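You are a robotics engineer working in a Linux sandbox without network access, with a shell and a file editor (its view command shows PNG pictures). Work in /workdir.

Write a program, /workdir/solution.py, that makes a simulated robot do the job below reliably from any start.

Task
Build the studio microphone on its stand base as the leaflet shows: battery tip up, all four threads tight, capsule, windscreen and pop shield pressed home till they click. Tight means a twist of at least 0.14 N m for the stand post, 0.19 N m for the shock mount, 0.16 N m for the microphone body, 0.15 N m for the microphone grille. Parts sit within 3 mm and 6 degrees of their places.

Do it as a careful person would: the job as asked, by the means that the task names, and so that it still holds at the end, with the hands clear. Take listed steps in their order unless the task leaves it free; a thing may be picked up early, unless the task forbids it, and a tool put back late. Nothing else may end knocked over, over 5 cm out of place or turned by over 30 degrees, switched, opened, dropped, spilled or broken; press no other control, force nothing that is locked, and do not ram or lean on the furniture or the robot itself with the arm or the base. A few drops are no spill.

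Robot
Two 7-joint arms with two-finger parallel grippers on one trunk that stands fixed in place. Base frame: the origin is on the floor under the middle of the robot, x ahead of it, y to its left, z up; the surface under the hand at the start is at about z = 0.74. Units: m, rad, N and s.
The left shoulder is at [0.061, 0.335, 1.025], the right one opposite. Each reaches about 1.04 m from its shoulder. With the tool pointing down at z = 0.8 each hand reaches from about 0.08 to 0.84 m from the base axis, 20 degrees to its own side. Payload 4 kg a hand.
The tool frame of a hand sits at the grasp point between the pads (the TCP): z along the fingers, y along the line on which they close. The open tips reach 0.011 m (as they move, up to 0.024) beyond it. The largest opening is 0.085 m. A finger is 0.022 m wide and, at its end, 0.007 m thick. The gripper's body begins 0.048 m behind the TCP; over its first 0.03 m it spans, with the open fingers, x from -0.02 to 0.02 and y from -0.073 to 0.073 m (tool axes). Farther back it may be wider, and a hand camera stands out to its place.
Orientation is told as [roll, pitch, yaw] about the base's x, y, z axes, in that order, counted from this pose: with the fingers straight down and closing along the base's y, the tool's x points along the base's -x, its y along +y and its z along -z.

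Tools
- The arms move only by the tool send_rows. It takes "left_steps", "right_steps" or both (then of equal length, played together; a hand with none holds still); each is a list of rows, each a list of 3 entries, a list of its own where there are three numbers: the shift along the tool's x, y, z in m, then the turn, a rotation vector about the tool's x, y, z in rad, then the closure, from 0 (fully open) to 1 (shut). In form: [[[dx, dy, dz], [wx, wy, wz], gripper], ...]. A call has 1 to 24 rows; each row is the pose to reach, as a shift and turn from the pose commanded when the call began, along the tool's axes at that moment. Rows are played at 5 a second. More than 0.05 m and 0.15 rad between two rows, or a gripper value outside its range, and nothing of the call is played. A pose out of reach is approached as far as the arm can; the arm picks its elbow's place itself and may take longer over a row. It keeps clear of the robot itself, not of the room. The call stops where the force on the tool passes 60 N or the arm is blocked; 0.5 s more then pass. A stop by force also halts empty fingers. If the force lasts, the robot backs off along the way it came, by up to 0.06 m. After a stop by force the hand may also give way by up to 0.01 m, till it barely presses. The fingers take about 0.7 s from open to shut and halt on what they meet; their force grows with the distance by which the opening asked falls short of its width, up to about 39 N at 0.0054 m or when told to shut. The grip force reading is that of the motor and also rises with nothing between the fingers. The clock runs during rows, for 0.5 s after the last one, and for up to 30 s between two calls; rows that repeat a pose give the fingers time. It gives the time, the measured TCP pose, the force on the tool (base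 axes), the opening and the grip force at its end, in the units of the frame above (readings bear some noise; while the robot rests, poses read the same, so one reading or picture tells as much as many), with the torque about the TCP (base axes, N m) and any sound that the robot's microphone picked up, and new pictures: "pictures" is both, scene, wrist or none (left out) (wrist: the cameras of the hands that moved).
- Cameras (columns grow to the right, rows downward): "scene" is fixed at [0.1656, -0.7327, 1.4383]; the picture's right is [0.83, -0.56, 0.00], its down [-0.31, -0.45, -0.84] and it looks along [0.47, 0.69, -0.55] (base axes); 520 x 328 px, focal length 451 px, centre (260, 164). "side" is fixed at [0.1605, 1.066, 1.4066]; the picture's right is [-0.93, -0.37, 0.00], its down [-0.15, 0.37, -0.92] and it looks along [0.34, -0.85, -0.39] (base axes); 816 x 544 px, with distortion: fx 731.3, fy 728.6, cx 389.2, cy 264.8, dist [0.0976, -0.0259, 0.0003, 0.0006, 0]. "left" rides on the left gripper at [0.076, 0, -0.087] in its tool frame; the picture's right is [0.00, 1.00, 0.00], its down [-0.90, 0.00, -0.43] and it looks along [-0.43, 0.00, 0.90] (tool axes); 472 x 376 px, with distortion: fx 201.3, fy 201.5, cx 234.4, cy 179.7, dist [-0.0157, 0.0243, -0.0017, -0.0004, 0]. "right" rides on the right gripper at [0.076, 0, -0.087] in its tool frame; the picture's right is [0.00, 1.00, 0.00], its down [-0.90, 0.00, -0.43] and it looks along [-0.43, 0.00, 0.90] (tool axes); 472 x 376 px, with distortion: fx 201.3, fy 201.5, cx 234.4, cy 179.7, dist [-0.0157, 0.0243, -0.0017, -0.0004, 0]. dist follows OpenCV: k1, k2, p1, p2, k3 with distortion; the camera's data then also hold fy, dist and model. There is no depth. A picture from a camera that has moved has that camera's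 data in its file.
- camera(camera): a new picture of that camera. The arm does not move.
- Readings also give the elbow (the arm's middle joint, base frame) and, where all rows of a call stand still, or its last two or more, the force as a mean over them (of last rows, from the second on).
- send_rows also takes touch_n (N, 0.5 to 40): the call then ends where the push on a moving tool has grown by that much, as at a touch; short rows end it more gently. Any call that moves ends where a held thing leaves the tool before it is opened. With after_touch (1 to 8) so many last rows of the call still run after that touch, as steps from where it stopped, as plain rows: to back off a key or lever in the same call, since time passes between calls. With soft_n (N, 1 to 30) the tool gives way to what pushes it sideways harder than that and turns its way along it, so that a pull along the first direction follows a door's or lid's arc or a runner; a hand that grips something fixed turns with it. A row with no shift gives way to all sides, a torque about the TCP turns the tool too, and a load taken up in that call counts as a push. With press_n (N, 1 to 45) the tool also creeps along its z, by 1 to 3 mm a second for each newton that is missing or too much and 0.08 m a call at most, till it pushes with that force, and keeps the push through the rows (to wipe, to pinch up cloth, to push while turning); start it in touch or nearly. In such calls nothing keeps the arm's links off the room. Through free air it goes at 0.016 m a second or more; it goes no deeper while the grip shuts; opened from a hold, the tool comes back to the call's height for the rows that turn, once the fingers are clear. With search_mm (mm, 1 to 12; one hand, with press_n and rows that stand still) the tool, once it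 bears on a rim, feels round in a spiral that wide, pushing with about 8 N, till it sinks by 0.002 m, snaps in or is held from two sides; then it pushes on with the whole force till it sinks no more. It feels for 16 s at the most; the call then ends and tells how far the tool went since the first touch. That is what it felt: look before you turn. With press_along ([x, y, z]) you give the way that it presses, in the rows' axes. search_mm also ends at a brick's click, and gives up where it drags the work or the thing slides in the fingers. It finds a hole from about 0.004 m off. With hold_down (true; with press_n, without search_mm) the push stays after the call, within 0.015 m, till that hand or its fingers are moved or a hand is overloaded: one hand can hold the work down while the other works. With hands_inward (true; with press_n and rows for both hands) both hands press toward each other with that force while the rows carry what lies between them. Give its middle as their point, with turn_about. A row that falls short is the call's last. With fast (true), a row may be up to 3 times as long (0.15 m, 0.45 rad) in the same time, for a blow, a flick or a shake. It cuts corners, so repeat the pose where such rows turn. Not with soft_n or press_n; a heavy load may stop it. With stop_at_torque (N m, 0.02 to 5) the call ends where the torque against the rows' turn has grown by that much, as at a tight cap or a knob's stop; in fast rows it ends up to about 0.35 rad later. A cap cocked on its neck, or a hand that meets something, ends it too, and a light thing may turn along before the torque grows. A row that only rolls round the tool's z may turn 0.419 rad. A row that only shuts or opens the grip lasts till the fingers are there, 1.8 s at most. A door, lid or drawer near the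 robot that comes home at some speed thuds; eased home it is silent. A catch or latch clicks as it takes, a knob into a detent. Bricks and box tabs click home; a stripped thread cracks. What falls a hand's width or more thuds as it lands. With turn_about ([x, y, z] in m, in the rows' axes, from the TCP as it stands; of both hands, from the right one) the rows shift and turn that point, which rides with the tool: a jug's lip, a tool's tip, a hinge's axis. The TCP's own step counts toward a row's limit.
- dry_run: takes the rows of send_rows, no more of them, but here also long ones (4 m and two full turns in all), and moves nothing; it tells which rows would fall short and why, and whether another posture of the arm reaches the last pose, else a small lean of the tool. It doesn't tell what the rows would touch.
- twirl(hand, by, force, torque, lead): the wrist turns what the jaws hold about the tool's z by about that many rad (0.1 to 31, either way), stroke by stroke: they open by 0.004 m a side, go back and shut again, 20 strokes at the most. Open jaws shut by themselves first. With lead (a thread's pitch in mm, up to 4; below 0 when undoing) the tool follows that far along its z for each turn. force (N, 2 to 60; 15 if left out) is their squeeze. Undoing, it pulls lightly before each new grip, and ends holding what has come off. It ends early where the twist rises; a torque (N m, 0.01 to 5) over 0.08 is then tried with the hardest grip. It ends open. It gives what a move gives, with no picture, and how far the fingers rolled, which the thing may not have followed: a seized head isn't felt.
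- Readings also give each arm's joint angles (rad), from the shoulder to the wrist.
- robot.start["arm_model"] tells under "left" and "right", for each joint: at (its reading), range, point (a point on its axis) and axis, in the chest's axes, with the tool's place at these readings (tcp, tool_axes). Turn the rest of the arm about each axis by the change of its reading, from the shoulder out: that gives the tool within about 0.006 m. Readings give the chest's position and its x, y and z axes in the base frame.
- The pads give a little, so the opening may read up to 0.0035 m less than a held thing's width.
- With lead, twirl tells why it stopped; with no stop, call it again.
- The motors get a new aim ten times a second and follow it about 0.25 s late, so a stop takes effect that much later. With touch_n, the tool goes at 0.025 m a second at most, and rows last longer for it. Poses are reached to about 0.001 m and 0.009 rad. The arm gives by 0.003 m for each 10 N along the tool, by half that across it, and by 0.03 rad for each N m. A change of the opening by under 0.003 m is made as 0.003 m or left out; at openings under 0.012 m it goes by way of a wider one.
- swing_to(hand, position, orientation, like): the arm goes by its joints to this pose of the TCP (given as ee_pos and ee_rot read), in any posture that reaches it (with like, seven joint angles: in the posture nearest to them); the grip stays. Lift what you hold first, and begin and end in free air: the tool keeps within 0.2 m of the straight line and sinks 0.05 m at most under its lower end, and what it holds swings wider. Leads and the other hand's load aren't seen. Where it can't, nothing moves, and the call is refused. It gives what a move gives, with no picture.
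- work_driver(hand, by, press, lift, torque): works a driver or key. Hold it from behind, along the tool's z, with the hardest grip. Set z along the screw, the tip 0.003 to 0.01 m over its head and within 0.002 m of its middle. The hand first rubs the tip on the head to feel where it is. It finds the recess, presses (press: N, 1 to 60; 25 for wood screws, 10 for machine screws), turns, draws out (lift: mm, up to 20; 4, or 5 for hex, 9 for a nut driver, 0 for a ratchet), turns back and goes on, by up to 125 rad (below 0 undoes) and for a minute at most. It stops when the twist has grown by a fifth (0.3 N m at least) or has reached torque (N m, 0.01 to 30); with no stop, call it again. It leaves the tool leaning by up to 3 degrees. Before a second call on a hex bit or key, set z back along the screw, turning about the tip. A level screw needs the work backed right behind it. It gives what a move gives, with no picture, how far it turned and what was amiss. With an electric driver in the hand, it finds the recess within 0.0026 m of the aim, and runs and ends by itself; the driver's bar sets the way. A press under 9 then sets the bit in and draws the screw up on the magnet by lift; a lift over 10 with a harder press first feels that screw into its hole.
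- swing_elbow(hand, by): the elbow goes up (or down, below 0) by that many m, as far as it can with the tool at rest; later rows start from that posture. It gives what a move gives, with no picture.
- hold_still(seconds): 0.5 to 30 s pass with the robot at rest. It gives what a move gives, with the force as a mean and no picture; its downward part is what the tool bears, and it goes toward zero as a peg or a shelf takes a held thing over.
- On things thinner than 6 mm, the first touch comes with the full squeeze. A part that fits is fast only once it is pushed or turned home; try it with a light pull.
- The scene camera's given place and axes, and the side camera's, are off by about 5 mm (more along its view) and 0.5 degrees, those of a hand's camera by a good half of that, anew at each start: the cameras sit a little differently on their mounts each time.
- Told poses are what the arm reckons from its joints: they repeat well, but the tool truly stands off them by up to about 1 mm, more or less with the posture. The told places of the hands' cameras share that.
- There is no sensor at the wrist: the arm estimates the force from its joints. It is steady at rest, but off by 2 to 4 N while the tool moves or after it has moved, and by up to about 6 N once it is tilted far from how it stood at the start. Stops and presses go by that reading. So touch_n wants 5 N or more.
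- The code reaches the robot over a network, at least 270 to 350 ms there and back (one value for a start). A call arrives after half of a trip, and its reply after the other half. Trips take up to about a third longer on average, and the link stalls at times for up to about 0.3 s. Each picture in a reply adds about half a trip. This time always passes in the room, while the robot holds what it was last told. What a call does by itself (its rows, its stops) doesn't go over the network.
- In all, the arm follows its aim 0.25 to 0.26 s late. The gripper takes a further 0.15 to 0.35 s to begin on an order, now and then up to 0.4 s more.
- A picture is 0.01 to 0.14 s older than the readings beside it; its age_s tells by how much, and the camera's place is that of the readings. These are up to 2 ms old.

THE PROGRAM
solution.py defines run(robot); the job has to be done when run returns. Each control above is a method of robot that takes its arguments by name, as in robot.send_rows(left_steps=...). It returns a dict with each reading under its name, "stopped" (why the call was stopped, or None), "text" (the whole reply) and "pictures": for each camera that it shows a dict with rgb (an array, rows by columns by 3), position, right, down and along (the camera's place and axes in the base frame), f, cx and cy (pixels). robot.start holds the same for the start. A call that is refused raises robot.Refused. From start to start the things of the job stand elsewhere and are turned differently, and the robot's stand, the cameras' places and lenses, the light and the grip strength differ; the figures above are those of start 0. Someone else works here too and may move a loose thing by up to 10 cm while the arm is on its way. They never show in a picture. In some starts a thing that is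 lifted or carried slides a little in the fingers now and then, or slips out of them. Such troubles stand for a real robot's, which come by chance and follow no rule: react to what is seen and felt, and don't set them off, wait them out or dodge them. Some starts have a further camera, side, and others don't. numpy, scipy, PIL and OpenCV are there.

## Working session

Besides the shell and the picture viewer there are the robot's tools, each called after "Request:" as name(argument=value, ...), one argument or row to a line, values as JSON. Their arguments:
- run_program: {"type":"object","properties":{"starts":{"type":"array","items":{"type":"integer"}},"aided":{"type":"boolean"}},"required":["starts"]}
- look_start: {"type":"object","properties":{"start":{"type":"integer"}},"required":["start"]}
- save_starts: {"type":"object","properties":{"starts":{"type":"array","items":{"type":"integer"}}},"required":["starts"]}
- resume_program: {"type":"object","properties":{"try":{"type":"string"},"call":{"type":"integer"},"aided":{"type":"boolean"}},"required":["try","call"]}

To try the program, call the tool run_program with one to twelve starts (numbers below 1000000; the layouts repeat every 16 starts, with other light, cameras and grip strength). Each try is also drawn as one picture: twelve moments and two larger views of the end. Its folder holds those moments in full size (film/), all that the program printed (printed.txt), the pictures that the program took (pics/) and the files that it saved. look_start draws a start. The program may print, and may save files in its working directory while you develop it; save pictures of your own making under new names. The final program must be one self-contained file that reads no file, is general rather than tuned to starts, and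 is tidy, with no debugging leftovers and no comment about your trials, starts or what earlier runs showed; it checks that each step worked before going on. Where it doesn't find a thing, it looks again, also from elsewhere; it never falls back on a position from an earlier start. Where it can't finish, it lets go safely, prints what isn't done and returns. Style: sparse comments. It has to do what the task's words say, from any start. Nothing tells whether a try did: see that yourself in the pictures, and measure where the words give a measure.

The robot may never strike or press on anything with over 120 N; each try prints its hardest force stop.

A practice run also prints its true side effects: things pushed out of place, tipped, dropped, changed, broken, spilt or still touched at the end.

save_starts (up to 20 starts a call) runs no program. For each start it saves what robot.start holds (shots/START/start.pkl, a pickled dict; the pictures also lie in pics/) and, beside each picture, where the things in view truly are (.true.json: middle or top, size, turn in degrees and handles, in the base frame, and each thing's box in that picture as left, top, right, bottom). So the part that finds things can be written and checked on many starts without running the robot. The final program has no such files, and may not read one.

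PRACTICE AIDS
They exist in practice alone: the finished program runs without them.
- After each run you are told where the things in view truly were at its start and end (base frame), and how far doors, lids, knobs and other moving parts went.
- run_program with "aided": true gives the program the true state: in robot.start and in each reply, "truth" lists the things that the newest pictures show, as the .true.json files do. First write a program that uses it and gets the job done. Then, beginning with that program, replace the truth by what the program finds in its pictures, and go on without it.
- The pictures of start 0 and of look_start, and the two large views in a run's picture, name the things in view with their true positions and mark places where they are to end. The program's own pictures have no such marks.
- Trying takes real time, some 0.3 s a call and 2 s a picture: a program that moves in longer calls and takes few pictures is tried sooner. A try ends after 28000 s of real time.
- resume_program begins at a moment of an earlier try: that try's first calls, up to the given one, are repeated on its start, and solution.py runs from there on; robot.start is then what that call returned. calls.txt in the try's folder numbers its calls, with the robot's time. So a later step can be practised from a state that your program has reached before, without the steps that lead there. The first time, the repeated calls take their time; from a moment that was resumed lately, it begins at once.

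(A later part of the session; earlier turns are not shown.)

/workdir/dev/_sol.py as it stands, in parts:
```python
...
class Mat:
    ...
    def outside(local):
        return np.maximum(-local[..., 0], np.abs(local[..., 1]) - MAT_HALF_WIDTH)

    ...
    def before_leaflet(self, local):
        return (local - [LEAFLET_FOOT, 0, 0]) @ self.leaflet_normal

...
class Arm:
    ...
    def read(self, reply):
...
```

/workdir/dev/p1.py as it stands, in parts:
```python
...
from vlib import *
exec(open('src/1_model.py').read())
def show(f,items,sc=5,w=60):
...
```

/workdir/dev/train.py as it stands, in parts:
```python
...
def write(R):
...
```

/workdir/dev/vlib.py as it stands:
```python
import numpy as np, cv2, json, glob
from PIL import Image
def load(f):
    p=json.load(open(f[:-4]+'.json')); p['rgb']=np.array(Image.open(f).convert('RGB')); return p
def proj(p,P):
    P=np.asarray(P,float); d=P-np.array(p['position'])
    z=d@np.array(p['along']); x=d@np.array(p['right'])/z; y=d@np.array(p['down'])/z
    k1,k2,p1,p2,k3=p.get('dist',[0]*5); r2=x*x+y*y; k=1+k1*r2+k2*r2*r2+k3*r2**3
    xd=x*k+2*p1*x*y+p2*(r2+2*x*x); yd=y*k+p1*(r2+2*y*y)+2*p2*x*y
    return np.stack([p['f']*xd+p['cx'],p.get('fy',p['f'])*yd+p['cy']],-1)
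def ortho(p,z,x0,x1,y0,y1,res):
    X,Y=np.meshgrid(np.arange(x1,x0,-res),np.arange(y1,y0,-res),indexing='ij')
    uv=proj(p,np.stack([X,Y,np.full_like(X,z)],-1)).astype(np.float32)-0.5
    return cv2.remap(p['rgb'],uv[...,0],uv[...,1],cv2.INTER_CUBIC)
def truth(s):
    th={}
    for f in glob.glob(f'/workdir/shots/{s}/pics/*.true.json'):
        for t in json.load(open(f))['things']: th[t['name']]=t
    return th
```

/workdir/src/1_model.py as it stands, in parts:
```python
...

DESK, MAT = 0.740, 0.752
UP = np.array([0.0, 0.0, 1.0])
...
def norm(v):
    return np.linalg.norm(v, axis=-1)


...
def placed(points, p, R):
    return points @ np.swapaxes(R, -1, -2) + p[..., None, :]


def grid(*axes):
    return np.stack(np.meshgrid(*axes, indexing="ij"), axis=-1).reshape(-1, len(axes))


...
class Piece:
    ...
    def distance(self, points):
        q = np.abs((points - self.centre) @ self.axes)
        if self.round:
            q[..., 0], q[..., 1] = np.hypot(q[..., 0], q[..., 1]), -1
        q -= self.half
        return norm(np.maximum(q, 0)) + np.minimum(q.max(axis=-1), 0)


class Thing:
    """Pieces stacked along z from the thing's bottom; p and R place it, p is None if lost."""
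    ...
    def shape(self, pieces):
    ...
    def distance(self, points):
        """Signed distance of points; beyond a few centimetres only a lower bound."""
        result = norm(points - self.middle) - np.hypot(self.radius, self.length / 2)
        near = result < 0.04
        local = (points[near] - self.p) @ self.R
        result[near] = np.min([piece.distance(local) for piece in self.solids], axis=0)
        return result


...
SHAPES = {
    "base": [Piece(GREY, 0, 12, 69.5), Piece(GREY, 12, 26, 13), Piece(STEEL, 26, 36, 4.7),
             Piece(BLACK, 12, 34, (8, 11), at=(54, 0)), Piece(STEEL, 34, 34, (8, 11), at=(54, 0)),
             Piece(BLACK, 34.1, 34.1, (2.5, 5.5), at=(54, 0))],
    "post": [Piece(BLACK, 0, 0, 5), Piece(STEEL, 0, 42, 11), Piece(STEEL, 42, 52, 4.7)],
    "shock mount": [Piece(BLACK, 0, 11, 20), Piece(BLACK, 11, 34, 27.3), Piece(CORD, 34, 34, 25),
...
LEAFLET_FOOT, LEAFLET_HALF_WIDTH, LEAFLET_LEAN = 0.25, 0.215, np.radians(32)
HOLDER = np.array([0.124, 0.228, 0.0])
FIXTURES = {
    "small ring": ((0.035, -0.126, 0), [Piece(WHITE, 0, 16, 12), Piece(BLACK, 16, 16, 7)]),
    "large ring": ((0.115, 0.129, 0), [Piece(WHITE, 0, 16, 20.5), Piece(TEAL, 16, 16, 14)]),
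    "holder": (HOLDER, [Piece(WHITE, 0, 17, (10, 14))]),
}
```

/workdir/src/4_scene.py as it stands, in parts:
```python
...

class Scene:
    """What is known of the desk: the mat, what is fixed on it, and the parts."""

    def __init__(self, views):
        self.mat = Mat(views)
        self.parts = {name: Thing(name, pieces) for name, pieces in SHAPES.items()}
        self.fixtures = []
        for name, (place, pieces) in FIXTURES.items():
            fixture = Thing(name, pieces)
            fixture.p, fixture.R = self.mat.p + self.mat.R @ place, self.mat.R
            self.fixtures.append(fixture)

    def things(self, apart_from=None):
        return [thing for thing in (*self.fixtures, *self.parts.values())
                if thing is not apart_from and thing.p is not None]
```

```bash
cd /workdir; cat src/5_arm.py; cat dev/sl.py; cat dev/t2.py; head -c 1500 src/2_colours.py
```

```text
# ---------------------------------------------------------------- arms

WIDEST = 0.085
CAMERA_PLACE, CAMERA_ALONG = np.array([0.076, 0.0, -0.087]), unit(np.array([-0.43, 0.0, 0.903]))

# Rows of x, y, z in the tool's axes and a radius; a finger's are from the inner edge of its tip.
FINGER = np.array([(x * side, y, z, 0) for side in (-1, 0, 1) for x, y, z in (
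    (11, 0, 0), (11, 7, 0), (11, 0, -18), (11, 8, -14), (11, 0, -36), (12, 15, -24),
    (14, 20, -38), (14, 31, -50), (14, 31, -64), (20, 10, -56))]) / 1000
PALM = np.array([(0, y, -68, 21) for y in (-45, -22, 0, 22, 45)]
                + [(0, 0, z, 42) for z in (-100, -125)]
                + [(0, 0, z, 52) for z in (-160, -200, -240, -280, -320)]
                + [(82, 0, -97, 23), (56, 0, -114, 12), (-41, 0, -94, 21), (-41, 0, -112, 21)]
                + [(62, y, -155, 24) for y in (-28, 0, 28)]) / 1000


def tip_reach(gap):
    return np.sqrt(0.0575 ** 2 - (gap / 2 - 0.0057) ** 2) - 0.033


def hand_spheres(gap):
    """The hand as spheres in its tool axes, for one opening or an array of them."""
    gap = np.asarray(gap, float)[..., None, None]
    finger = FINGER + gap / 2 * [0, 1, 0, 0] + tip_reach(gap) * [0, 0, 1, 0]
    palm = np.broadcast_to(PALM, (*finger.shape[:-2], *PALM.shape))
    return np.concatenate([finger, finger * [1, -1, 1, 1], palm], axis=-2)


def glide(R0, R1, shares, winding=0):
    """Orientations from R0 to R1: the tool's z swings the short way, the tool rolls about it."""
    axis = unit(np.cross(R0[:, 2], R1[:, 2])) * angle_between(R0[:, 2], R1[:, 2])
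    rest = (turn(axis) @ R0).T @ R1
    roll = np.arctan2(rest[1, 0], rest[0, 0]) + 2 * np.pi * winding
    return turn(np.outer(shares, axis)) @ R0 @ turn(np.outer(shares, UP * roll))


class Arm:
    def __init__(self, robot, hand):
        self.robot, self.hand, self.side = robot, hand, SIDES[hand]
        model, chest = robot.start["arm_model"][hand], np.array(robot.start["chest position"])
        self.zero, self.limits = np.array(model["at"]), np.array(model["range"]).T
        self.pivots, self.axes = np.array(model["point"]) + chest, unit(np.array(model["axis"]))
        self.tcp = np.array(model["tcp"]) + chest
        self.tool = Rotation.from_matrix(np.array(model["tool_axes"]).T).as_matrix()
        self.correction = np.zeros(6)
        self.closure = 0.0
        self.load = None
        self.read(robot.start)

    def read(self, reply):
        self.p = np.array(reply[f"{self.hand}_ee_pos"])
        self.R = Rotation.from_euler("xyz", reply[f"{self.hand}_ee_rot"]).as_matrix() @ TOOL_DOWN
        self.q = np.array(reply[f"{self.hand}_joint angles"])
        self.gap = reply[f"{self.hand}_finger_gap"]
        self.force = np.array(reply[f"{self.hand}_ft_force"])
        self.torque = np.array(reply[f"{self.hand}_ft_torque"])
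        self.stopped, self.text = reply.get("stopped") or "", reply.get("text", "")
        return reply

    def kinematics(self, q):
        """Tool poses and Jacobians for a batch of joint angles."""
        R, shift = np.tile(np.eye(3), (len(q), 1, 1)), np.zeros((len(q), 3))
        pivots, axes = np.empty((2, len(q), 7, 3))
        for i in range(7):
            pivots[:, i], axes[:, i] = R @ self.pivots[i] + shift, R @ self.axes[i]
            R = R @ turn(np.outer(q[:, i] - self.zero[i], self.axes[i]))
            shift = pivots[:, i] - R @ self.pivots[i]
        p = R @ self.tcp + shift
        jacobian = np.concatenate([np.cross(axes, p[:, None] - pivots), 0.3 * axes], axis=2)
        return p, R @ self.tool, jacobian.transpose(0, 2, 1)

    def solve(self, p, R, near=None, rounds=25):
        """Joint angles for a batch of poses, and their strain: 0 easy, over 1 out of reach."""
        if near is None:
            way = p - 0.3 * R[:, :, 2] - self.pivots[1]
            q = np.tile([0, 0.5, 0, 1.5, 0, 1.1, 0], (len(p), 1))
            q[:, 0] = self.axes[0, 2] * np.arctan2(way[:, 1], way[:, 0])
            rest = self.kinematics(q)[1].transpose(0, 2, 1) @ R
            q[:, 6] = np.arctan2(rest[:, 1, 0], rest[:, 0, 0]) * (self.axes[6] @ self.tool[:, 2])
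        else:
            q = np.broadcast_to(near, (len(p), 7)).copy()
        low, high = self.limits - [[0] * 6 + [9], [0] * 6 + [-9]]
        for _ in range(rounds):
            at, axes, jacobian = self.kinematics(q)
            error = np.c_[p - at, 0.3 * Rotation.from_matrix(R @ axes.transpose(0, 2, 1)).as_rotvec()]
            transposed = jacobian.transpose(0, 2, 1)
            inverse = transposed @ np.linalg.inv(jacobian @ transposed + 2e-4 * np.eye(6))
            wish = (0.3 * (np.clip(q, low + 0.5, high - 0.5) - q) - q * [0, 0, 0.1, 0, 0, 0, 0])
            step = wish + (inverse @ (error[..., None] - jacobian @ wish[..., None]))[..., 0]
            q = np.clip(q + step / np.maximum(1, np.abs(step).max(axis=1) / 0.4)[:, None], low, high)
        if near is None:
            q[:, 6] = (q[:, 6] + np.pi) % (2 * np.pi) - np.pi
        room = np.c_[q - self.limits[0], self.limits[1] - q, q[:, 3] - 0.25, q[:, 5] - 0.05]
        strain = np.maximum(0, 1 - room / 0.45) ** 2 * 1.7
        return q, strain.max(axis=1) + np.maximum(0, norm(error) - 0.002) / 0.003

    def play(self, ps, Rs, **options):
        """Send the tool through these poses; False if a call was stopped."""
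        for first in range(0, len(ps), 24):
            shifts = (ps[first:first + 24] - self.p) @ self.R
            turns = Rotation.from_matrix(self.R.T @ Rs[first:first + 24]).as_rotvec()
            rows = [[s, t, self.closure] for s, t in zip(shifts.tolist(), turns.tolist())]
            self.read(self.robot.send_rows(**{f"{self.hand}_steps": rows}, **options))
            if self.stopped:
                return False
        return True
"""loads the src parts as one module"""
import glob,types,sys
sys.path.insert(0,'/workdir/dev')
src=''.join(open(f).read() for f in sorted(glob.glob('/workdir/src/[0-9]*.py')))
open('/workdir/dev/_sol.py','w').write(src)
from _sol import *
import _sol as S
import vlib, json, pickle, time
from PIL import Image
FULL={'base':'stand base','post':'stand post','shock mount':'shock mount','body':'microphone body','battery':'microphone battery','capsule':'microphone capsule','grille':'microphone grille','windscreen':'foam windscreen','pop shield':'pop shield'}
def picfiles(d): return [f for f in sorted(glob.glob(f'{d}/pics/*.png')) if '/000' not in f and ('left' in f or 'right' in f)]
def mkview(f):
    p=vlib.load(f); v=View(p,np.zeros(6)); v.file=f
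    K=np.array([[v.focal[0],0,v.centre[0]],[0,v.focal[1],v.centre[1]],[0,0,1]]); v.rgb=cv2.undistort(p['rgb'],K,np.array(p['dist'])); return v
def views(s): return [mkview(f) for f in picfiles(f'/workdir/surv/{s}')]
PAL=np.array([(255,0,255),(200,160,100),(70,120,120),(230,230,200),(90,90,90),(0,0,0),(120,0,0),(170,190,255),(200,200,60),(255,200,0),(255,255,255),(0,160,0),(130,100,200),(255,80,0)],np.uint8)
def crop(v,t,p=None,R=None,sc=4,w=40,lines=True):
    p=t.p if p is None else p; R=t.R if R is None else R
    c=v.project(p+R[:,2]*t.length/2); M=np.array([[sc,0,sc*(w-c[0])],[0,sc,sc*(w-c[1])]],float)
    im=cv2.warpAffine(v.rgb,M,(2*w*sc,2*w*sc),flags=cv2.INTER_CUBIC)
    uv=(v.project(placed(t.corners,p,R))-c+w)*sc
    for i in range(len(t.pieces)*lines):
        cv2.polylines(im,[cv2.convexHull(np.clip(uv[t.cuts[i]:t.cuts[i+1]]*16,-1e5,1e5).astype(np.int32))],True,(0,255,255),1,cv2.LINE_AA,4)
    return im
def sheet(ims,cols,out='/tmp/m.png'):
    h=max(i.shape[0] for i in ims);w=max(i.shape[1] for i in ims); W=np.zeros((h*((len(ims)+cols-1)//cols),w*cols,3),np.uint8)
    for k,i in enumerate(ims): W[k//cols*h:k//cols*h+i.shape[0],k%cols*w:k%cols*w+i.shape[1]]=i
    Image.fromarray(W).save(out)
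from sl import *
ORDER=['pop shield','base','windscreen','shock mount','body','grille','capsule','battery','post']
def survey(s,V=None):
    V=V or views(s); sc=Scene(V); Q={}
    for v in V: v.classify(sc.mat)
    for n in ORDER:
        t=sc.parts[n]; f=Fit(sc,t,V)
        t.p,t.R=f.refine(sc.mat.p+sc.mat.R@HOLDER,sc.mat.R) if n=='pop shield' else f.search()
    for n in ORDER:
        t=sc.parts[n]; f=Fit(sc,t,V); t.p,t.R=f.refine(t.p,t.R,.002,2); Q[n]=f.quality(t.p,t.R)
    return sc,V,Q
def job(s):
    cv2.setNumThreads(1)
    t0=time.time(); sc,V,Q=survey(s); T=vlib.truth(s); o=[]
    for n in ORDER:
        t=sc.parts[n]; tr=T[FULL[n]]; e=(t.middle-tr['centre'])*1e3; tilt=np.degrees(angle_between(t.axis,UP))
        o.append('%4.0f%s%4.0f %.1f'%(norm(e),'*' if norm(e)>5 or abs(tilt-tr['tilt'])>10 else ' ',tilt-tr['tilt'],Q[n]))
    pickle.dump({n:(t.p,t.R) for n,t in sc.parts.items()},open(f'dev/fit{s}.pkl','wb'))
    return '%2d %2.0fs '%(s,time.time()-t0)+'|'.join(o)
if __name__=='__main__':
    import multiprocessing as mp
    print('       '+'|'.join('%13s'%n for n in ORDER))
    with mp.Pool(2) as P:
        for l in P.imap(job,[int(a) for a in sys.argv[1:]] or range(16)): print(l,flush=True)


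# ---------------------------------------------------------------- pictures

# Log colours as warmth, tint, lightness and grain, once the wood and the mat in a picture are
# brought to GROUND_COLOURS. Each row is a Gaussian of one material: its weight before wood and
# before anything else (metal mirrors what it stands on), four means and four spreads.
COLOURS = np.array([
    [UNKNOWN, 0.05, 0.05, 0.10, 0.00, 4.4, -2.2, 0.600, 0.400, 0.90, 1.00],
    [WOOD, 0.81, 0.81, 0.40, -0.03, 4.9, -3.3, 0.039, 0.018, 0.16, 0.31],
    [WOOD, 0.19, 0.19, 0.36, -0.03, 4.6, -2.3, 0.083, 0.024, 0.29, 0.67],
    [TEAL, 0.94, 0.94, -0.11, -0.16, 4.6, -3.4, 0.025, 0.019, 0.16, 0.34],
    [TEAL, 0.06, 0.06, -0.09, -0.14, 4.4, -2.3, 0.034, 0.024, 0.30, 0.77],
    [PAPER, 0.84, 0.84, 0.08, -0.04, 5.2, -3.1, 0.027, 0.017, 0.16, 0.68],
    [PAPER, 0.16, 0.16, 0.10, -0.04, 4.3, -2.1, 0.057, 0.027, 0.46, 0.62],
    [GREY, 1.00, 1.00, 0.03, -0.02, 4.2, -3.2, 0.029, 0.019, 0.16, 0.56],
    [BLACK, 0.71, 0.57, 0.08, -0.02, 3.8, -2.7, 0.067, 0.030, 0.26, 0.64],
    [BLACK, 0.29, 0.43, 0.13, -0.04, 3.4, -1.8, 0.150, 0.055, 0.48, 0.52],
    [CORD, 1.00, 1.00, 0.31, 0.37, 3.2, -1.3, 0.135, 0.199, 0.54, 0.44],
    [STEEL, 0.60, 0.36, 0.13, -0.04, 4.6, -2.5, 0.094, 0.024, 0.22, 0.55],
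    [STEEL, 0.39, 0.45, 0.00, -0.02, 5.1, -1.9, 0.053, 0.020, 0.26, 0.56],
    [STEEL, 0.01, 0.19, -0.05, -0.13, 4.3, -2.5, 0.064, 0.040, 0.20, 0.56],
    [BRASS, 0.61, 0.68, 0.33, -0.08, 4.8, -2.7, 0.069, 0.023, 0.25, 0.52],
```

View /workdir/start0/pics/000_side.png

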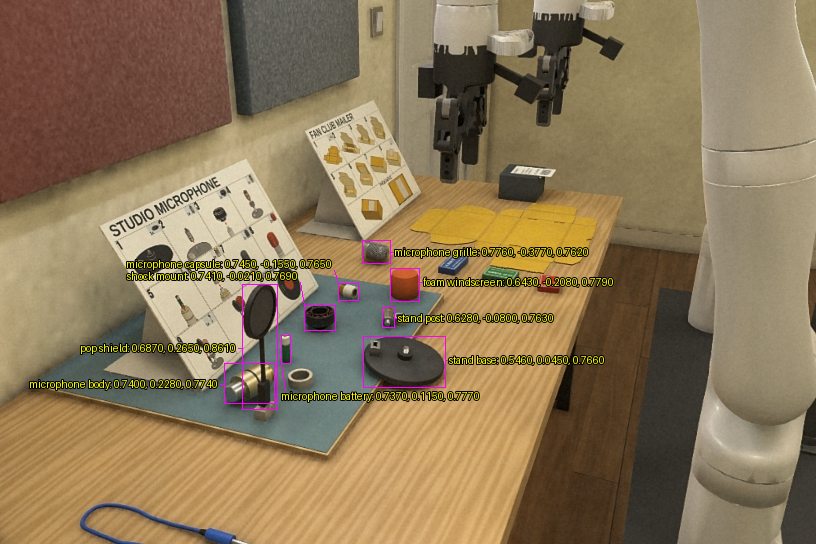

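```bash
cd /workdir; cat dev/xlib.py; cat dev/vlib.py; cat dev/t4.py; python3 -c "
import json;d=json.load(open('shots/0/pics/000_scene.true.json')) if __import__('os').path.exists('shots/0/pics/000_scene.true.json') else None
print(json.dumps(d)[:2500])"; ls shots/0 shots/0/pics
```

```text
import numpy as np, json, math
from scipy.spatial.transform import Rotation as Rot
from PIL import Image
R0=np.diag([-1.,1,-1])
def rpy2R(r): return Rot.from_euler('xyz',r).as_matrix()@R0
def R2rpy(R): return Rot.from_matrix(R@R0).as_euler('xyz')
def rv(v): return Rot.from_rotvec(v).as_matrix()
def unit(v): v=np.asarray(v,float); return v/np.linalg.norm(v)
def frame(z,x):
    z=unit(z); x=np.asarray(x,float); x=unit(x-z*(x@z)); return np.c_[x,np.cross(z,x),z]
def down(yaw=0): return rpy2R([0,0,yaw])
CAMP=np.array([0.076,0,-0.087]); CAMA=unit([-0.43,0,0.903])
class X:
    def __init__(s,robot):
        s.r=robot; s.last=robot.start; s.truth={}; s.grip={}
        for h in('left','right'): s.grip[h]=0. if robot.start[h+'_finger_gap']>0.08 else 1.
        s.note(robot.start)
    def note(s,o,show=False):
        s.last={**s.last,**o}
        for t in o.get('truth',[]) or []: s.truth[t['name']]=t
        if show: s.show(o)
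        return o
    def show(s,o):
        print(' | '.join(l for l in o['text'].split('\n') if not any(k in l for k in('joint angles','elbow:','chest'))))
    def pose(s,h): return np.array(s.last[h+'_ee_pos']),rpy2R(s.last[h+'_ee_rot'])
    def move(s,h,p=None,R=None,g=None,step=0.045,rstep=0.14,show=False,**kw):
        p0,Ra=s.pose(h)
        p=p0 if p is None else np.array(p,float); R=Ra if R is None else R
        if g is not None: s.grip[h]=g
        while True:
            p0,Ra=s.pose(h)
            d=Ra.T@(p-p0); w=Rot.from_matrix(Ra.T@R).as_rotvec()
            n=max(1,math.ceil(np.linalg.norm(d)/step),math.ceil(np.linalg.norm(w)/rstep))
            rows=[[(d*(i+1)/n).tolist(),(w*(i+1)/n).tolist(),s.grip[h]] for i in range(min(n,24))]
            o=s.note(s.r.send_rows(**{h+'_steps':rows},**kw),show)
            if n<=24 or o['stopped']: return o
    def rows(s,h,rows,show=True,**kw):
        s.grip[h]=rows[-1][2]
        return s.note(s.r.send_rows(**{h+'_steps':rows},**kw),show)
    def setgrip(s,h,g,show=False):
        return s.rows(h,[[[0,0,0],[0,0,0],g]],show)
    def swing(s,h,p,R,**kw):
        return s.note(s.r.swing_to(hand=h,position=list(map(float,p)),orientation=R2rpy(R).tolist(),**kw))
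    def cam(s,c):
        o=s.note(s.r.camera(camera=c)); return o['pictures'][c]
    def lookpose(s,target,dirn,dist,xhint):
        C=frame(dirn,xhint); Ct=frame(CAMA,[1,0,0]); R=C@Ct.T
        return np.array(target)-unit(dirn)*dist-R@CAMP,R
    def tr(s,*names):
        s.cam('side') if 'side' in s.r.start.get('pictures',{'side':1}) else s.cam('scene')
        for n in names:
            t=s.truth.get(n); print('   TRUE',n,t and (t['centre'],t['yaw'],t['tilt']))
    def say(s,h,tag=''):
        o=s.last
        extra=[l for l in o['text'].split('\n') if not l.startswith(('left_','right_','chest','time_s')) and 'joints allow' not in l]
        print(tag,o['time_s'],o[h+'_ee_pos'],o[h+'_ee_rot'],'F',o[h+'_ft_force'],'Tz',o[h+'_ft_torque'][2],'gap',o[h+'_finger_gap'],[e[:90] for e in extra])
def G(w): return float(np.clip(1-w/0.085,0,1))
Z=[0,0,0]
def tilted(u,a,cam=1):
    """hand leaning toward horizontal direction u by a; camera on the leaning side if cam=1"""
    u=unit(u); z=-np.cos(a)*np.array([0,0,1.])-np.sin(a)*u
    return frame(z,cam*(u*np.cos(a)-np.array([0,0,1.])*np.sin(a)))
def hd(deg): return np.array([np.cos(np.radians(deg)),np.sin(np.radians(deg)),0])
D=np.radians
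UP=np.array([0,0,1.])
def standup(x,h,c,u,L,s,r,surf,dest,a=30,gap=None,lean=180):
    """c centre, u top direction, s grip height from the bottom"""
    c=np.array(c); R=tilted(u,D(a)); gp=c+u*(s-L/2)
    depth=min(0.02,(surf+0.002+0.0235*np.cos(D(a))+0.011*np.sin(D(a))-gp[2])/np.cos(D(a))); depth=max(depth,0.006)
    p=gp-R[:,2]*depth
    x.swing(h,p+[0,0,0.15],R); x.setgrip(h,G(gap or 2*r+0.02)); x.move(h,p+[0,0,0.03],R); x.move(h,p,R,touch_n=10); x.say(h,'at')
    x.setgrip(h,1); x.say(h,'grip'); x.cam(h)
    x.move(h,p+[0,0,0.1],R)
    R2=tilted(hd(lean),D(90-a),-1)
    return depth,R2
def putup(x,h,depth,R2,s,r,dest):
    q=np.array([dest[0],dest[1],0.74+s])-R2[:,2]*depth
    x.move(h,[0.45,-0.25,0.95],down(D(-80))); x.move(h,q+[0,0,0.1],R2)
    x.move(h,q+[0,0,0.008],R2); x.move(h,q-[0,0,0.004],R2,touch_n=5); x.say(h,'touch'); print('   expected z',q[2]); x.cam('side')
    x.setgrip(h,G(2*r+0.02)); x.move(h,q+[0,0,0.1]-R2[:,2]*0.0,R2); x.say(h,'up')
def topgrip(x,h,xy,z,r,yaw=0):
    x.swing(h,[xy[0],xy[1],z+0.12],down(yaw+D(90))); x.setgrip(h,G(2*r+0.02)); x.move(h,[xy[0],xy[1],z],touch_n=10)
    x.setgrip(h,1); x.say(h,'g1'); x.setgrip(h,G(2*r+0.012)); x.move(h,[xy[0],xy[1],z],down(yaw)); x.setgrip(h,1); x.say(h,'g2')
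def sideview(x,xy,z):
    p,R=x.lookpose([xy[0],xy[1],z],[0.3,1,-0.75],0.17,[0,0,1])
    x.swing('right',p+[0,-0.03,0.1],R); x.move('right',p,R,g=0); x.cam('right'); x.move('right',p+[0,-0.15,0.15],R)
def screw(x,h,name,lead=1.7,torque=0.3,n=8):
    for i in range(n):
        o=x.note(x.r.twirl(hand=h,by=6.28,force=15,torque=torque,lead=lead)); x.say(h,'twirl'); x.tr(name)
        if o['stopped']: break
class Arm:
    def __init__(s,m,chest):
        s.at=np.array(m['at']); s.lo,s.hi=np.array(m['range']).T
        s.point=np.array(m['point'])+chest; s.axis=np.array([unit(a) for a in m['axis']])
        s.tcp=np.array(m['tcp'])+chest; s.tool=Rot.from_matrix(np.array(m['tool_axes']).T).as_matrix()
    def fk(s,q):
        n=len(q); R=np.tile(np.eye(3),(n,1,1)); t=np.zeros((n,3)); P=[];A=[]
        for i in range(7):
            P.append(R@s.point[i]+t); A.append(R@s.axis[i])
            R=R@Rot.from_rotvec(np.outer(q[:,i]-s.at[i],s.axis[i])).as_matrix(); t=P[-1]-R@s.point[i]
        return R@s.tcp+t,R@s.tool,np.stack(P,1),np.stack(A,1)
    def ik(s,p,R):
        side=np.sign(s.axis[0,2]); d=p-s.point[1]
        q=np.array([[side*np.arctan2(d[1],d[0]),.7,0,1.4,0,1.,k] for k in(-2.6,-.9,.9,2.6)])
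        for it in range(60):
            a,Ra,P,A=s.fk(q); e=np.c_[p-a,.3*Rot.from_matrix(R@Ra.transpose(0,2,1)).as_rotvec()]
            J=np.concatenate([np.cross(A,a[:,None]-P),.3*A],2).transpose(0,2,1)
            Ji=J.transpose(0,2,1)@np.linalg.inv(J@J.transpose(0,2,1)+1e-4*np.eye(6))
            g=np.clip(q,s.lo+.5,s.hi-.5)-q; g[:,2]-=.2*q[:,2]
            dq=(Ji@e[...,None]+(np.eye(7)-Ji@J)@g[...,None]*(it<50))[...,0]
            q=np.clip(q+dq/np.maximum(1,np.abs(dq).max(1,keepdims=True)/.3),s.lo+.05,s.hi-.05)
        c=np.linalg.norm(e,axis=1)*1e3+np.abs(q[:,2])+(q[:,5]<0)*2+np.abs(q[:,6])*.1
        return q[c.argmin()]
import pickle
def arms(start=10):
    d=pickle.load(open(f'/workdir/shots/{start}/start.pkl','rb'))
    return {h:Arm(d['arm_model'][h],np.array(d['chest position'])) for h in('left','right')}
ARMS=arms()
def _sw(s,h,p,R,**kw):
    q=ARMS[h].ik(np.array(p,float),R); q0=np.array(s.last[h+'_joint angles'])
    n=int(np.ceil(np.abs(q-q0).max()/1.5))
    for i in range(1,n):
        qi=q0+(q-q0)*i/n; a,Ra,_,_=ARMS[h].fk(qi[None]); a=a[0]; a[2]=max(a[2],min(p[2],s.pose(h)[0][2]))
        s.note(s.r.swing_to(hand=h,position=a.tolist(),orientation=R2rpy(Ra[0]).tolist(),like=qi.tolist()))
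    o=s.note(s.r.swing_to(hand=h,position=list(map(float,p)),orientation=R2rpy(R).tolist(),like=q.tolist()))
    if np.abs(q-o[h+'_joint angles']).max()>.15: print('swing want',q.round(2),'got',o[h+'_joint angles'])
    return o
X.swing=_sw
import numpy as np, cv2, json, glob
from PIL import Image
def load(f):
    p=json.load(open(f[:-4]+'.json')); p['rgb']=np.array(Image.open(f).convert('RGB')); return p
def proj(p,P):
    P=np.asarray(P,float); d=P-np.array(p['position'])
    z=d@np.array(p['along']); x=d@np.array(p['right'])/z; y=d@np.array(p['down'])/z
    k1,k2,p1,p2,k3=p.get('dist',[0]*5); r2=x*x+y*y; k=1+k1*r2+k2*r2*r2+k3*r2**3
    xd=x*k+2*p1*x*y+p2*(r2+2*x*x); yd=y*k+p1*(r2+2*y*y)+2*p2*x*y
    return np.stack([p['f']*xd+p['cx'],p.get('fy',p['f'])*yd+p['cy']],-1)
def ortho(p,z,x0,x1,y0,y1,res):
    X,Y=np.meshgrid(np.arange(x1,x0,-res),np.arange(y1,y0,-res),indexing='ij')
    uv=proj(p,np.stack([X,Y,np.full_like(X,z)],-1)).astype(np.float32)-0.5
    return cv2.remap(p['rgb'],uv[...,0],uv[...,1],cv2.INTER_CUBIC)
def truth(s):
    th={}
    for f in glob.glob(f'/workdir/shots/{s}/pics/*.true.json'):
        for t in json.load(open(f))['things']: th[t['name']]=t
    return th
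from sl import *
class RB: pass
rb=RB(); rb.start=pickle.load(open('shots/10/start.pkl','rb'))
A={h:Arm(rb,h) for h in SIDES}
for h,a in A.items():
    t=time.time(); print(h,a.solve(a.p[None],a.R[None]),a.q,time.time()-t)
def tilted(az,a,cam): 
    u=heading(np.radians(np.asarray(az,float))); a=np.radians(a); return frame(-np.cos(a)*UP-np.sin(a)*u,cam*(u*np.cos(a)-UP*np.sin(a)))
np.set_printoptions(linewidth=200,suppress=True)
for s in range(16):
    T=vlib.truth(s)['pop shield']; p=np.array([T['centre'][0]-.008,T['centre'][1],.795]); o=[]
    for h,a in A.items():
        for al in(55,65):
            R=tilted([T['yaw']-90],al,-1); o.append([min(9,round(a.solve((p+d)[None],R)[1][0],1)) for d in(-.06*R[0,:,2],0,UP*.05)])
    print(s,p[:2].round(2),np.array(o).ravel())
az=np.arange(-180,180,30); print(az)
for h,a in A.items():
  for x,y in((.35,0),(.48,0),(.35,.16*a.side),(.48,.16*a.side)):
    t=time.time(); print(h,x,y,np.minimum(9,a.solve(np.tile([x,y,.78],(12,1)),tilted(az,60,-1))[1]).round(1),np.minimum(9,a.solve(np.tile([x,y,.76],(12,1)),tilted(az,30,1))[1]).round(1))
{"time_s": 0.0, "things": [{"name": "stand base", "centre": [0.546, 0.045, 0.766], "size": [0.14, 0.14, 0.036], "yaw": 112.0, "tilt": 9, "foot_top_z": [0.736, 0.797], "box": [177, 182, 235, 229]}, {"name": "microphone battery", "centre": [0.737, 0.115, 0.777], "size": [0.014, 0.014, 0.05], "yaw": -111.0, "tilt": 0, "foot_top_z": [0.752, 0.802], "box": [253, 153, 258, 171]}, {"name": "stand post", "centre": [0.628, -0.08, 0.763], "size": [0.022, 0.022, 0.052], "yaw": -160.0, "tilt": 90, "foot_top_z": [0.751, 0.775], "box": [253, 213, 276, 229]}, {"name": "shock mount", "centre": [0.741, -0.021, 0.769], "size": [0.055, 0.055, 0.034], "yaw": -29.0, "tilt": 0, "foot_top_z": [0.752, 0.786], "box": [276, 177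, 299, 197]}, {"name": "microphone body", "centre": [0.74, 0.228, 0.774], "size": [0.044, 0.044, 0.078], "yaw": -103.0, "tilt": 91, "foot_top_z": [0.751, 0.797], "box": [225, 134, 245, 157]}, {"name": "microphone capsule", "centre": [0.745, -0.155, 0.765], "size": [0.027, 0.027, 0.034], "yaw": 79.0, "tilt": 90, "foot_top_z": [0.749, 0.781], "box": [315, 211, 333, 225]}, {"name": "microphone grille", "centre": [0.776, -0.377, 0.762], "size": [0.043, 0.043, 0.056], "yaw": 82.0, "tilt": 91, "foot_top_z": [0.732, 0.792], "box": [394, 257, 429, 286]}, {"name": "foam windscreen", "centre": [0.643, -0.208, 0.779], "size": [0.057, 0.057, 0.055], "yaw": -98.0, "tilt": 0, "foot_top_z": [0.752, 0.807], "box": [290, 228, 319, 263]}, {"name": "pop shield", "centre": [0.687, 0.265, 0.861], "size": [0.08, 0.012, 0.218], "yaw": -89.0, "tilt": 2, "foot_top_z": [0.752, 0.97], "box": [198, 80, 216, 147]}]}
shots/0:
pics
start.pkl

shots/0/pics:
000_left.json
000_left.png
000_left.true.json
000_right.json
000_right.png
000_right.true.json
000_scene.json
000_scene.png
000_scene.true.json
000_side.json
000_side.png
000_side.true.json
```

```bash
cd /workdir; cat dev/mont.py; python3 dev/mont.py /tmp/m.png 4 1 $(ls surv/3/pics/*.png | grep -v /000) ; ls runs; ls runs/020_start8/pics | head -50
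```

```text
import sys
from PIL import Image, ImageDraw
# usage: mont.py out cols scale [crop l,t,r,b] files
out,cols,sc=sys.argv[1],int(sys.argv[2]),float(sys.argv[3]); a=sys.argv[4:]; crop=None
if ',' in a[0]: crop=tuple(map(int,a[0].split(','))); a=a[1:]
ims=[Image.open(f).convert('RGB') for f in a]
if crop: ims=[i.crop(crop) for i in ims]
ims=[i.resize((int(i.width*sc),int(i.height*sc)),Image.BICUBIC) for i in ims]
w=max(i.width for i in ims);h=max(i.height for i in ims)
W=Image.new('RGB',(w*cols,h*((len(ims)+cols-1)//cols)))
for k,i in enumerate(ims):
    ImageDraw.Draw(i).text((2,2),'/'.join(a[k].split('/')[-3::2])[:-4],fill=(255,255,0))
    W.paste(i,((k%cols)*w,(k//cols)*h))
W.save(out)
002_start0
003_start0
004_start0
005_start10
006_start10
007_start10
008_start10
009_start10
010_start10
011_start10
012_start10
013_start10
014_start10
015_start10
016_start10
017_start10
018_start0
018_start1
018_start2
018_start3
018_start4
018_start5
018_start6
018_start7
019_start10
019_start11
019_start12
019_start13
019_start14
019_start15
019_start8
019_start9
020_start8
000_left.json
000_left.png
000_right.json
000_right.png
000_scene.json
000_scene.png
000_side.json
000_side.png
001_side.json
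001_side.png
009_left.json
009_left.png
017_right.json
017_right.png
025_right.json
025_right.png
033_right.json
033_right.png
041_right.json
041_right.png
049_left.json
049_left.png
056_right.json
056_right.png
065_right.json
065_right.png
079_right.json
079_right.png
086_left.json
086_left.png
```

View /tmp/m.png

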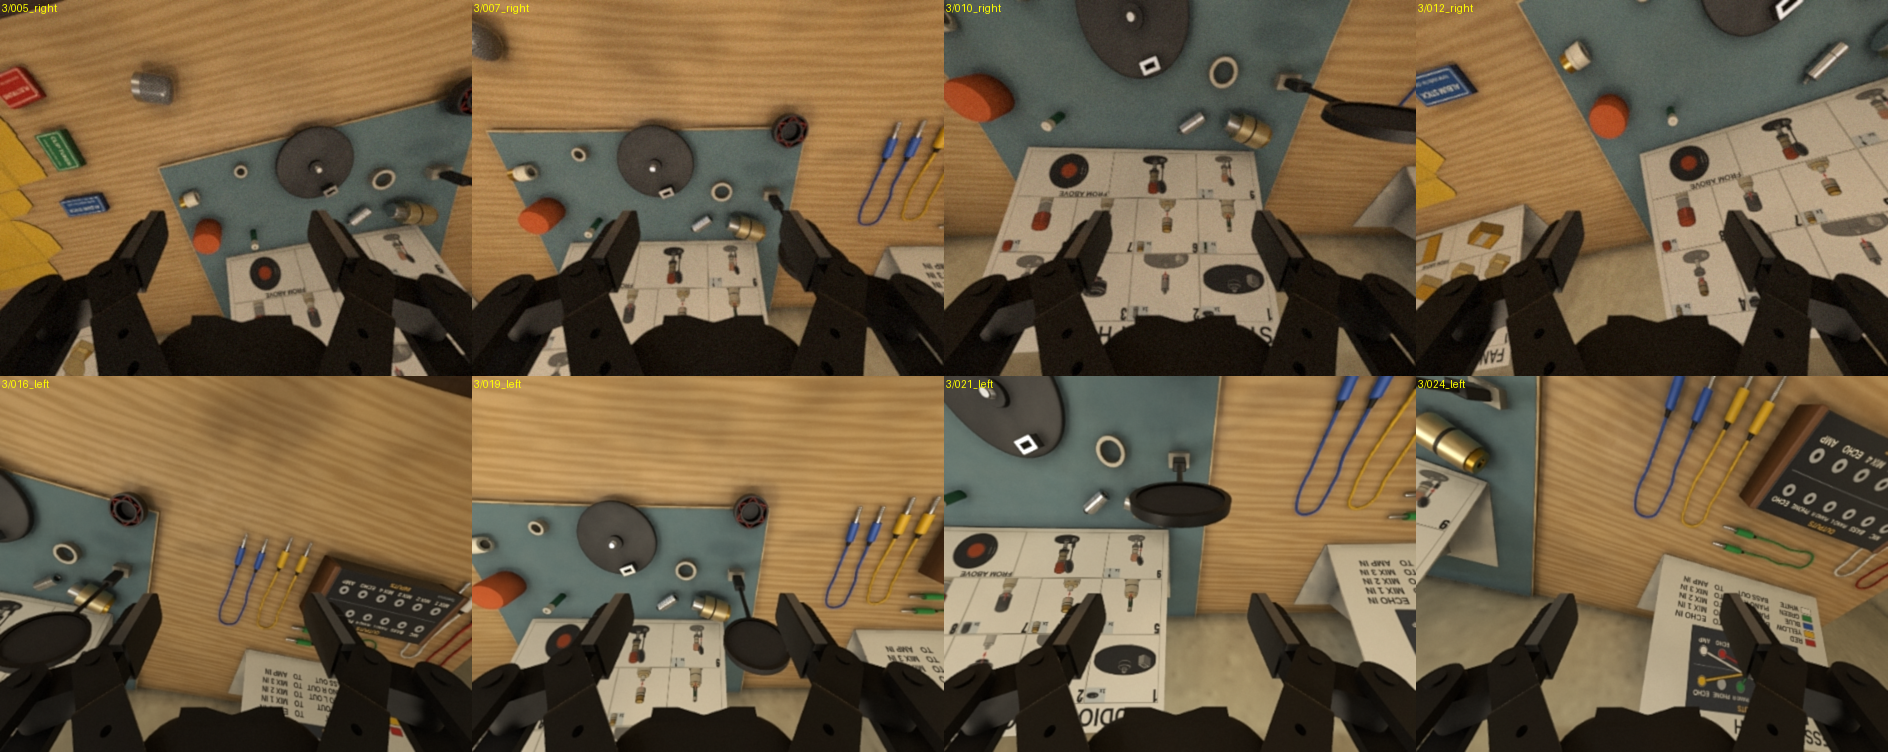

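```bash
cd /workdir; python3 - <<'E'
import re
def sub(f,a,b):
    s=open(f).read(); assert a in s,(f,a); open(f,'w').write(s.replace(a,b,1))
sub('src/1_model.py',"near = result < 0.04","near = result < 0.08")
sub('src/1_model.py','''def grid(*axes):''','''def placed_spheres(spheres, p, R):
    centres = placed(spheres[..., :3], p, R)
    return np.concatenate([centres, np.broadcast_to(spheres[..., 3:], (*centres.shape[:-1], 1))], -1)


def grid(*axes):''')
sub('src/1_model.py','''HOLDER = np''','''LEAFLET_TOP, OTHER_LEAFLETS, WALL = 0.28, 0.36, 0.47
HOLDER = np''')
s=open('src/4_scene.py').read()
s=s[:s.index('class Scene:')]+'''class Scene:
    """What is known of the desk: the mat, what is fixed on it, and the parts."""

    def __init__(self):
        self.mat, self.fixtures = None, []
        self.parts = {name: Thing(name, pieces) for name, pieces in SHAPES.items()}
        self.base = self.parts["base"]

    def find_mat(self, views):
        self.mat, self.fixtures = Mat(views), []
        for name, (place, pieces) in FIXTURES.items():
            fixture = Thing(name, pieces)
            fixture.p, fixture.R = self.mat.p + self.mat.R @ place, self.mat.R
            self.fixtures.append(fixture)

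    def things(self, apart_from=None):
        return [thing for thing in (*self.fixtures, *self.parts.values())
                if thing is not apart_from and thing.p is not None]

    def headroom(self, spheres):
        """How far each set of spheres is above the desk and the mat."""
        local = self.mat.local(spheres[..., :3])
        above_mat = np.maximum(local[..., 2], self.mat.outside(local))
        return (np.minimum(spheres[..., 2] - DESK, above_mat) - spheres[..., 3]).min(axis=-1)

    def clearance(self, spheres, apart_from=None):
        """How far each set of spheres is from all that stands on the desk or around it."""
        points = spheres[..., :3]
        local = self.mat.local(points)
        aside = np.abs(local[..., 1])
        between = np.minimum(aside - LEAFLET_HALF_WIDTH, OTHER_LEAFLETS - aside)
        least = np.max([self.mat.before_leaflet(local), local[..., 2] - LEAFLET_TOP, between], axis=0)
        least = np.min([least, WALL - local[..., 0], norm(points[..., :2]) - TRUNK], axis=0)
        for thing in self.things(apart_from):
            least = np.minimum(least, thing.distance(points))
        return (least - spheres[..., 3]).min(axis=-1)
'''
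open('src/4_scene.py','w').write(s)
sub('src/1_model.py','DESK, MAT = 0.740, 0.752','DESK, MAT, TRUNK = 0.740, 0.752, 0.16')
sub('dev/t2.py','sc=Scene(V); Q={}','sc=Scene(); sc.find_mat(V); Q={}')
E
python3 - <<'E'
import pickle,numpy as np
d=pickle.load(open('/workdir/shots/10/start.pkl','rb'))
np.set_printoptions(precision=3,suppress=True)
m=d['arm_model']['right']
for k in m: print(k,np.array(m[k]))
print(d.keys())
E
tail -n 12 /workdir/runs/017_start10/printed.txt | cut -c1-260; tail -n 12 /workdir/runs/016_start10/printed.txt | cut -c1-260
```

```text
at [-0.154  0.294 -0.776  1.431  0.205  1.497  2.526]
range [[-3.054  3.054]
 [-2.199  2.199]
 [-3.054  3.054]
 [ 0.035  2.531]
 [-3.054  3.054]
 [-2.042  2.042]
 [-3.054  3.054]]
point [[ 0.06  -0.33  -0.128]
 [ 0.059 -0.335  0.   ]
 [ 0.118 -0.351  0.201]
 [ 0.175 -0.355  0.404]
 [ 0.342 -0.23   0.39 ]
 [ 0.428 -0.169  0.383]
 [ 0.428 -0.169  0.215]]
axis [[ 0.     0.     1.   ]
 [ 0.153  0.988  0.   ]
 [-0.287  0.044 -0.957]
 [-0.553  0.808  0.203]
 [-0.815 -0.576  0.072]
 [-0.577  0.817  0.   ]
 [-0.001 -0.001  1.   ]]
slides [False False False False False False False]
tcp [ 0.428 -0.168  0.073]
tool_axes [[-1.     0.    -0.001]
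 [ 0.     1.     0.001]
 [ 0.001  0.001 -1.   ]]
dict_keys(['stopped', 'text', 'time_s', 'left_ee_pos', 'left_ee_rot', 'left_ft_force', 'left_ft_torque', 'left_finger_gap', 'left_finger_force', 'left_joint angles', 'left_elbow', 'right_ee_pos', 'right_ee_rot', 'right_ft_force', 'right_ft_torque', 'right_finger_gap', 'right_finger_force', 'right_joint angles', 'right_elbow', 'chest position', 'chest axes', 'pictures', 'arm_model'])
g1 973.9 [0.5705, -0.1802, 0.793] [-0.002, -0.002, -1.395] F [1.2, -2.0, 2.1] Tz -0.28 gap 0.0319 []
g2 980.8 [0.5702, -0.1794, 0.792] [0.0, 0.003, -2.967] F [-1.0, -0.1, 5.9] Tz -0.15 gap 0.0347 []
touch 987.8 [0.536, -0.0126, 1.0005] [0.002, 0.003, -2.967] F [0.6, -0.9, 0.0] Tz -0.23 gap 0.0529 ['stopped in row 2 (right hand): the force on the tool changed by as much as was asked; the ']
   TRUE foam windscreen ([0.537, -0.013, 0.991], -170.0, 0)
tip 996.8 [0.5365, -0.013, 0.9976] [0.002, 0.002, -2.967] F [0.1, -0.6, 1.2] Tz -0.13 gap 0.0 ['heard: snap', 'stopped in row 2 (right hand): the force on the tool changed by as much as was asked; the ']
   TRUE foam windscreen ([0.536, -0.013, 0.946], -170.0, 0)
press 8 999.6 [0.5368, -0.0129, 0.9976] [0.0, 0.005, -2.967] F [-0.2, -0.9, 8.7] Tz -0.12 gap 0.0 []
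press 14 1002.0 [0.5365, -0.0128, 0.9975] [-0.002, 0.007, -2.967] F [0.2, -0.9, 13.5] Tz -0.09 gap 0.0 []
press 20 1004.5 [0.5369, -0.0127, 0.9974] [-0.004, 0.009, -2.967] F [-1.6, -1.7, 20.6] Tz -0.1 gap 0.0 []
press 27 1006.9 [0.5367, -0.0126, 0.9974] [-0.007, 0.011, -2.967] F [-1.3, -1.6, 27.3] Tz -0.11 gap 0.0 []
press 35 1009.3 [0.5369, -0.0127, 0.9973] [-0.009, 0.013, -2.967] F [-2.6, -1.5, 34.4] Tz -0.12 gap 0.0 []
   TRUE foam windscreen ([0.536, -0.013, 0.946], -170.0, 0)
up 770.7 [0.3715, -0.0896, 0.8725] [0.005, 1.185, -1.393] F [2.0, -3.3, 3.2] Tz 0.03 gap 0.0633 []
g1 786.0 [0.3702, -0.0804, 0.7812] [0.0, 0.003, -1.398] F [1.0, -1.8, 1.2] Tz -0.1 gap 0.0428 []
g2 792.5 [0.37, -0.0807, 0.7813] [0.0, -0.003, -2.964] F [-0.3, 0.1, 0.1] Tz -0.14 gap 0.0428 []
touch 800.1 [0.5359, -0.0133, 0.9509] [0.002, -0.004, -2.964] F [0.0, -2.0, 2.5] Tz -0.13 gap 0.0428 ['stopped in row 2 (right hand): the force on the tool changed by as much as was asked; the ']
   TRUE microphone grille ([0.536, -0.013, 0.938], -80.0, 0)
twirl 834.3 [0.5355, -0.013, 0.9501] [0.002, -0.004, -2.965] F [-1.8, -2.8, 0.6] Tz -0.09 gap 0.0633 ['fingers rolled: 6.283', 'strokes: 4']
   TRUE microphone grille ([0.536, -0.013, 0.937], -80.0, 0)
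twirl 868.9 [0.5367, -0.013, 0.9495] [-0.009, -0.01, -2.96] F [-1.2, -1.8, 1.5] Tz -0.15 gap 0.0633 ['fingers rolled: 6.283', 'strokes: 4']
   TRUE microphone grille ([0.536, -0.013, 0.936], -80.0, 0)
twirl 912.5 [0.537, -0.0127, 0.9498] [-0.002, -0.007, -2.969] F [-0.9, -0.5, 1.9] Tz -0.12 gap 0.0633 ['fingers rolled: 5.952', 'strokes: 5', 'stopped: the twist at the wrist rose to the torque asked for']
   TRUE microphone grille ([0.536, -0.013, 0.935], -80.0, 0)
   TRUE stand base ([0.536, -0.013, 0.77], -94.0, 0)
```

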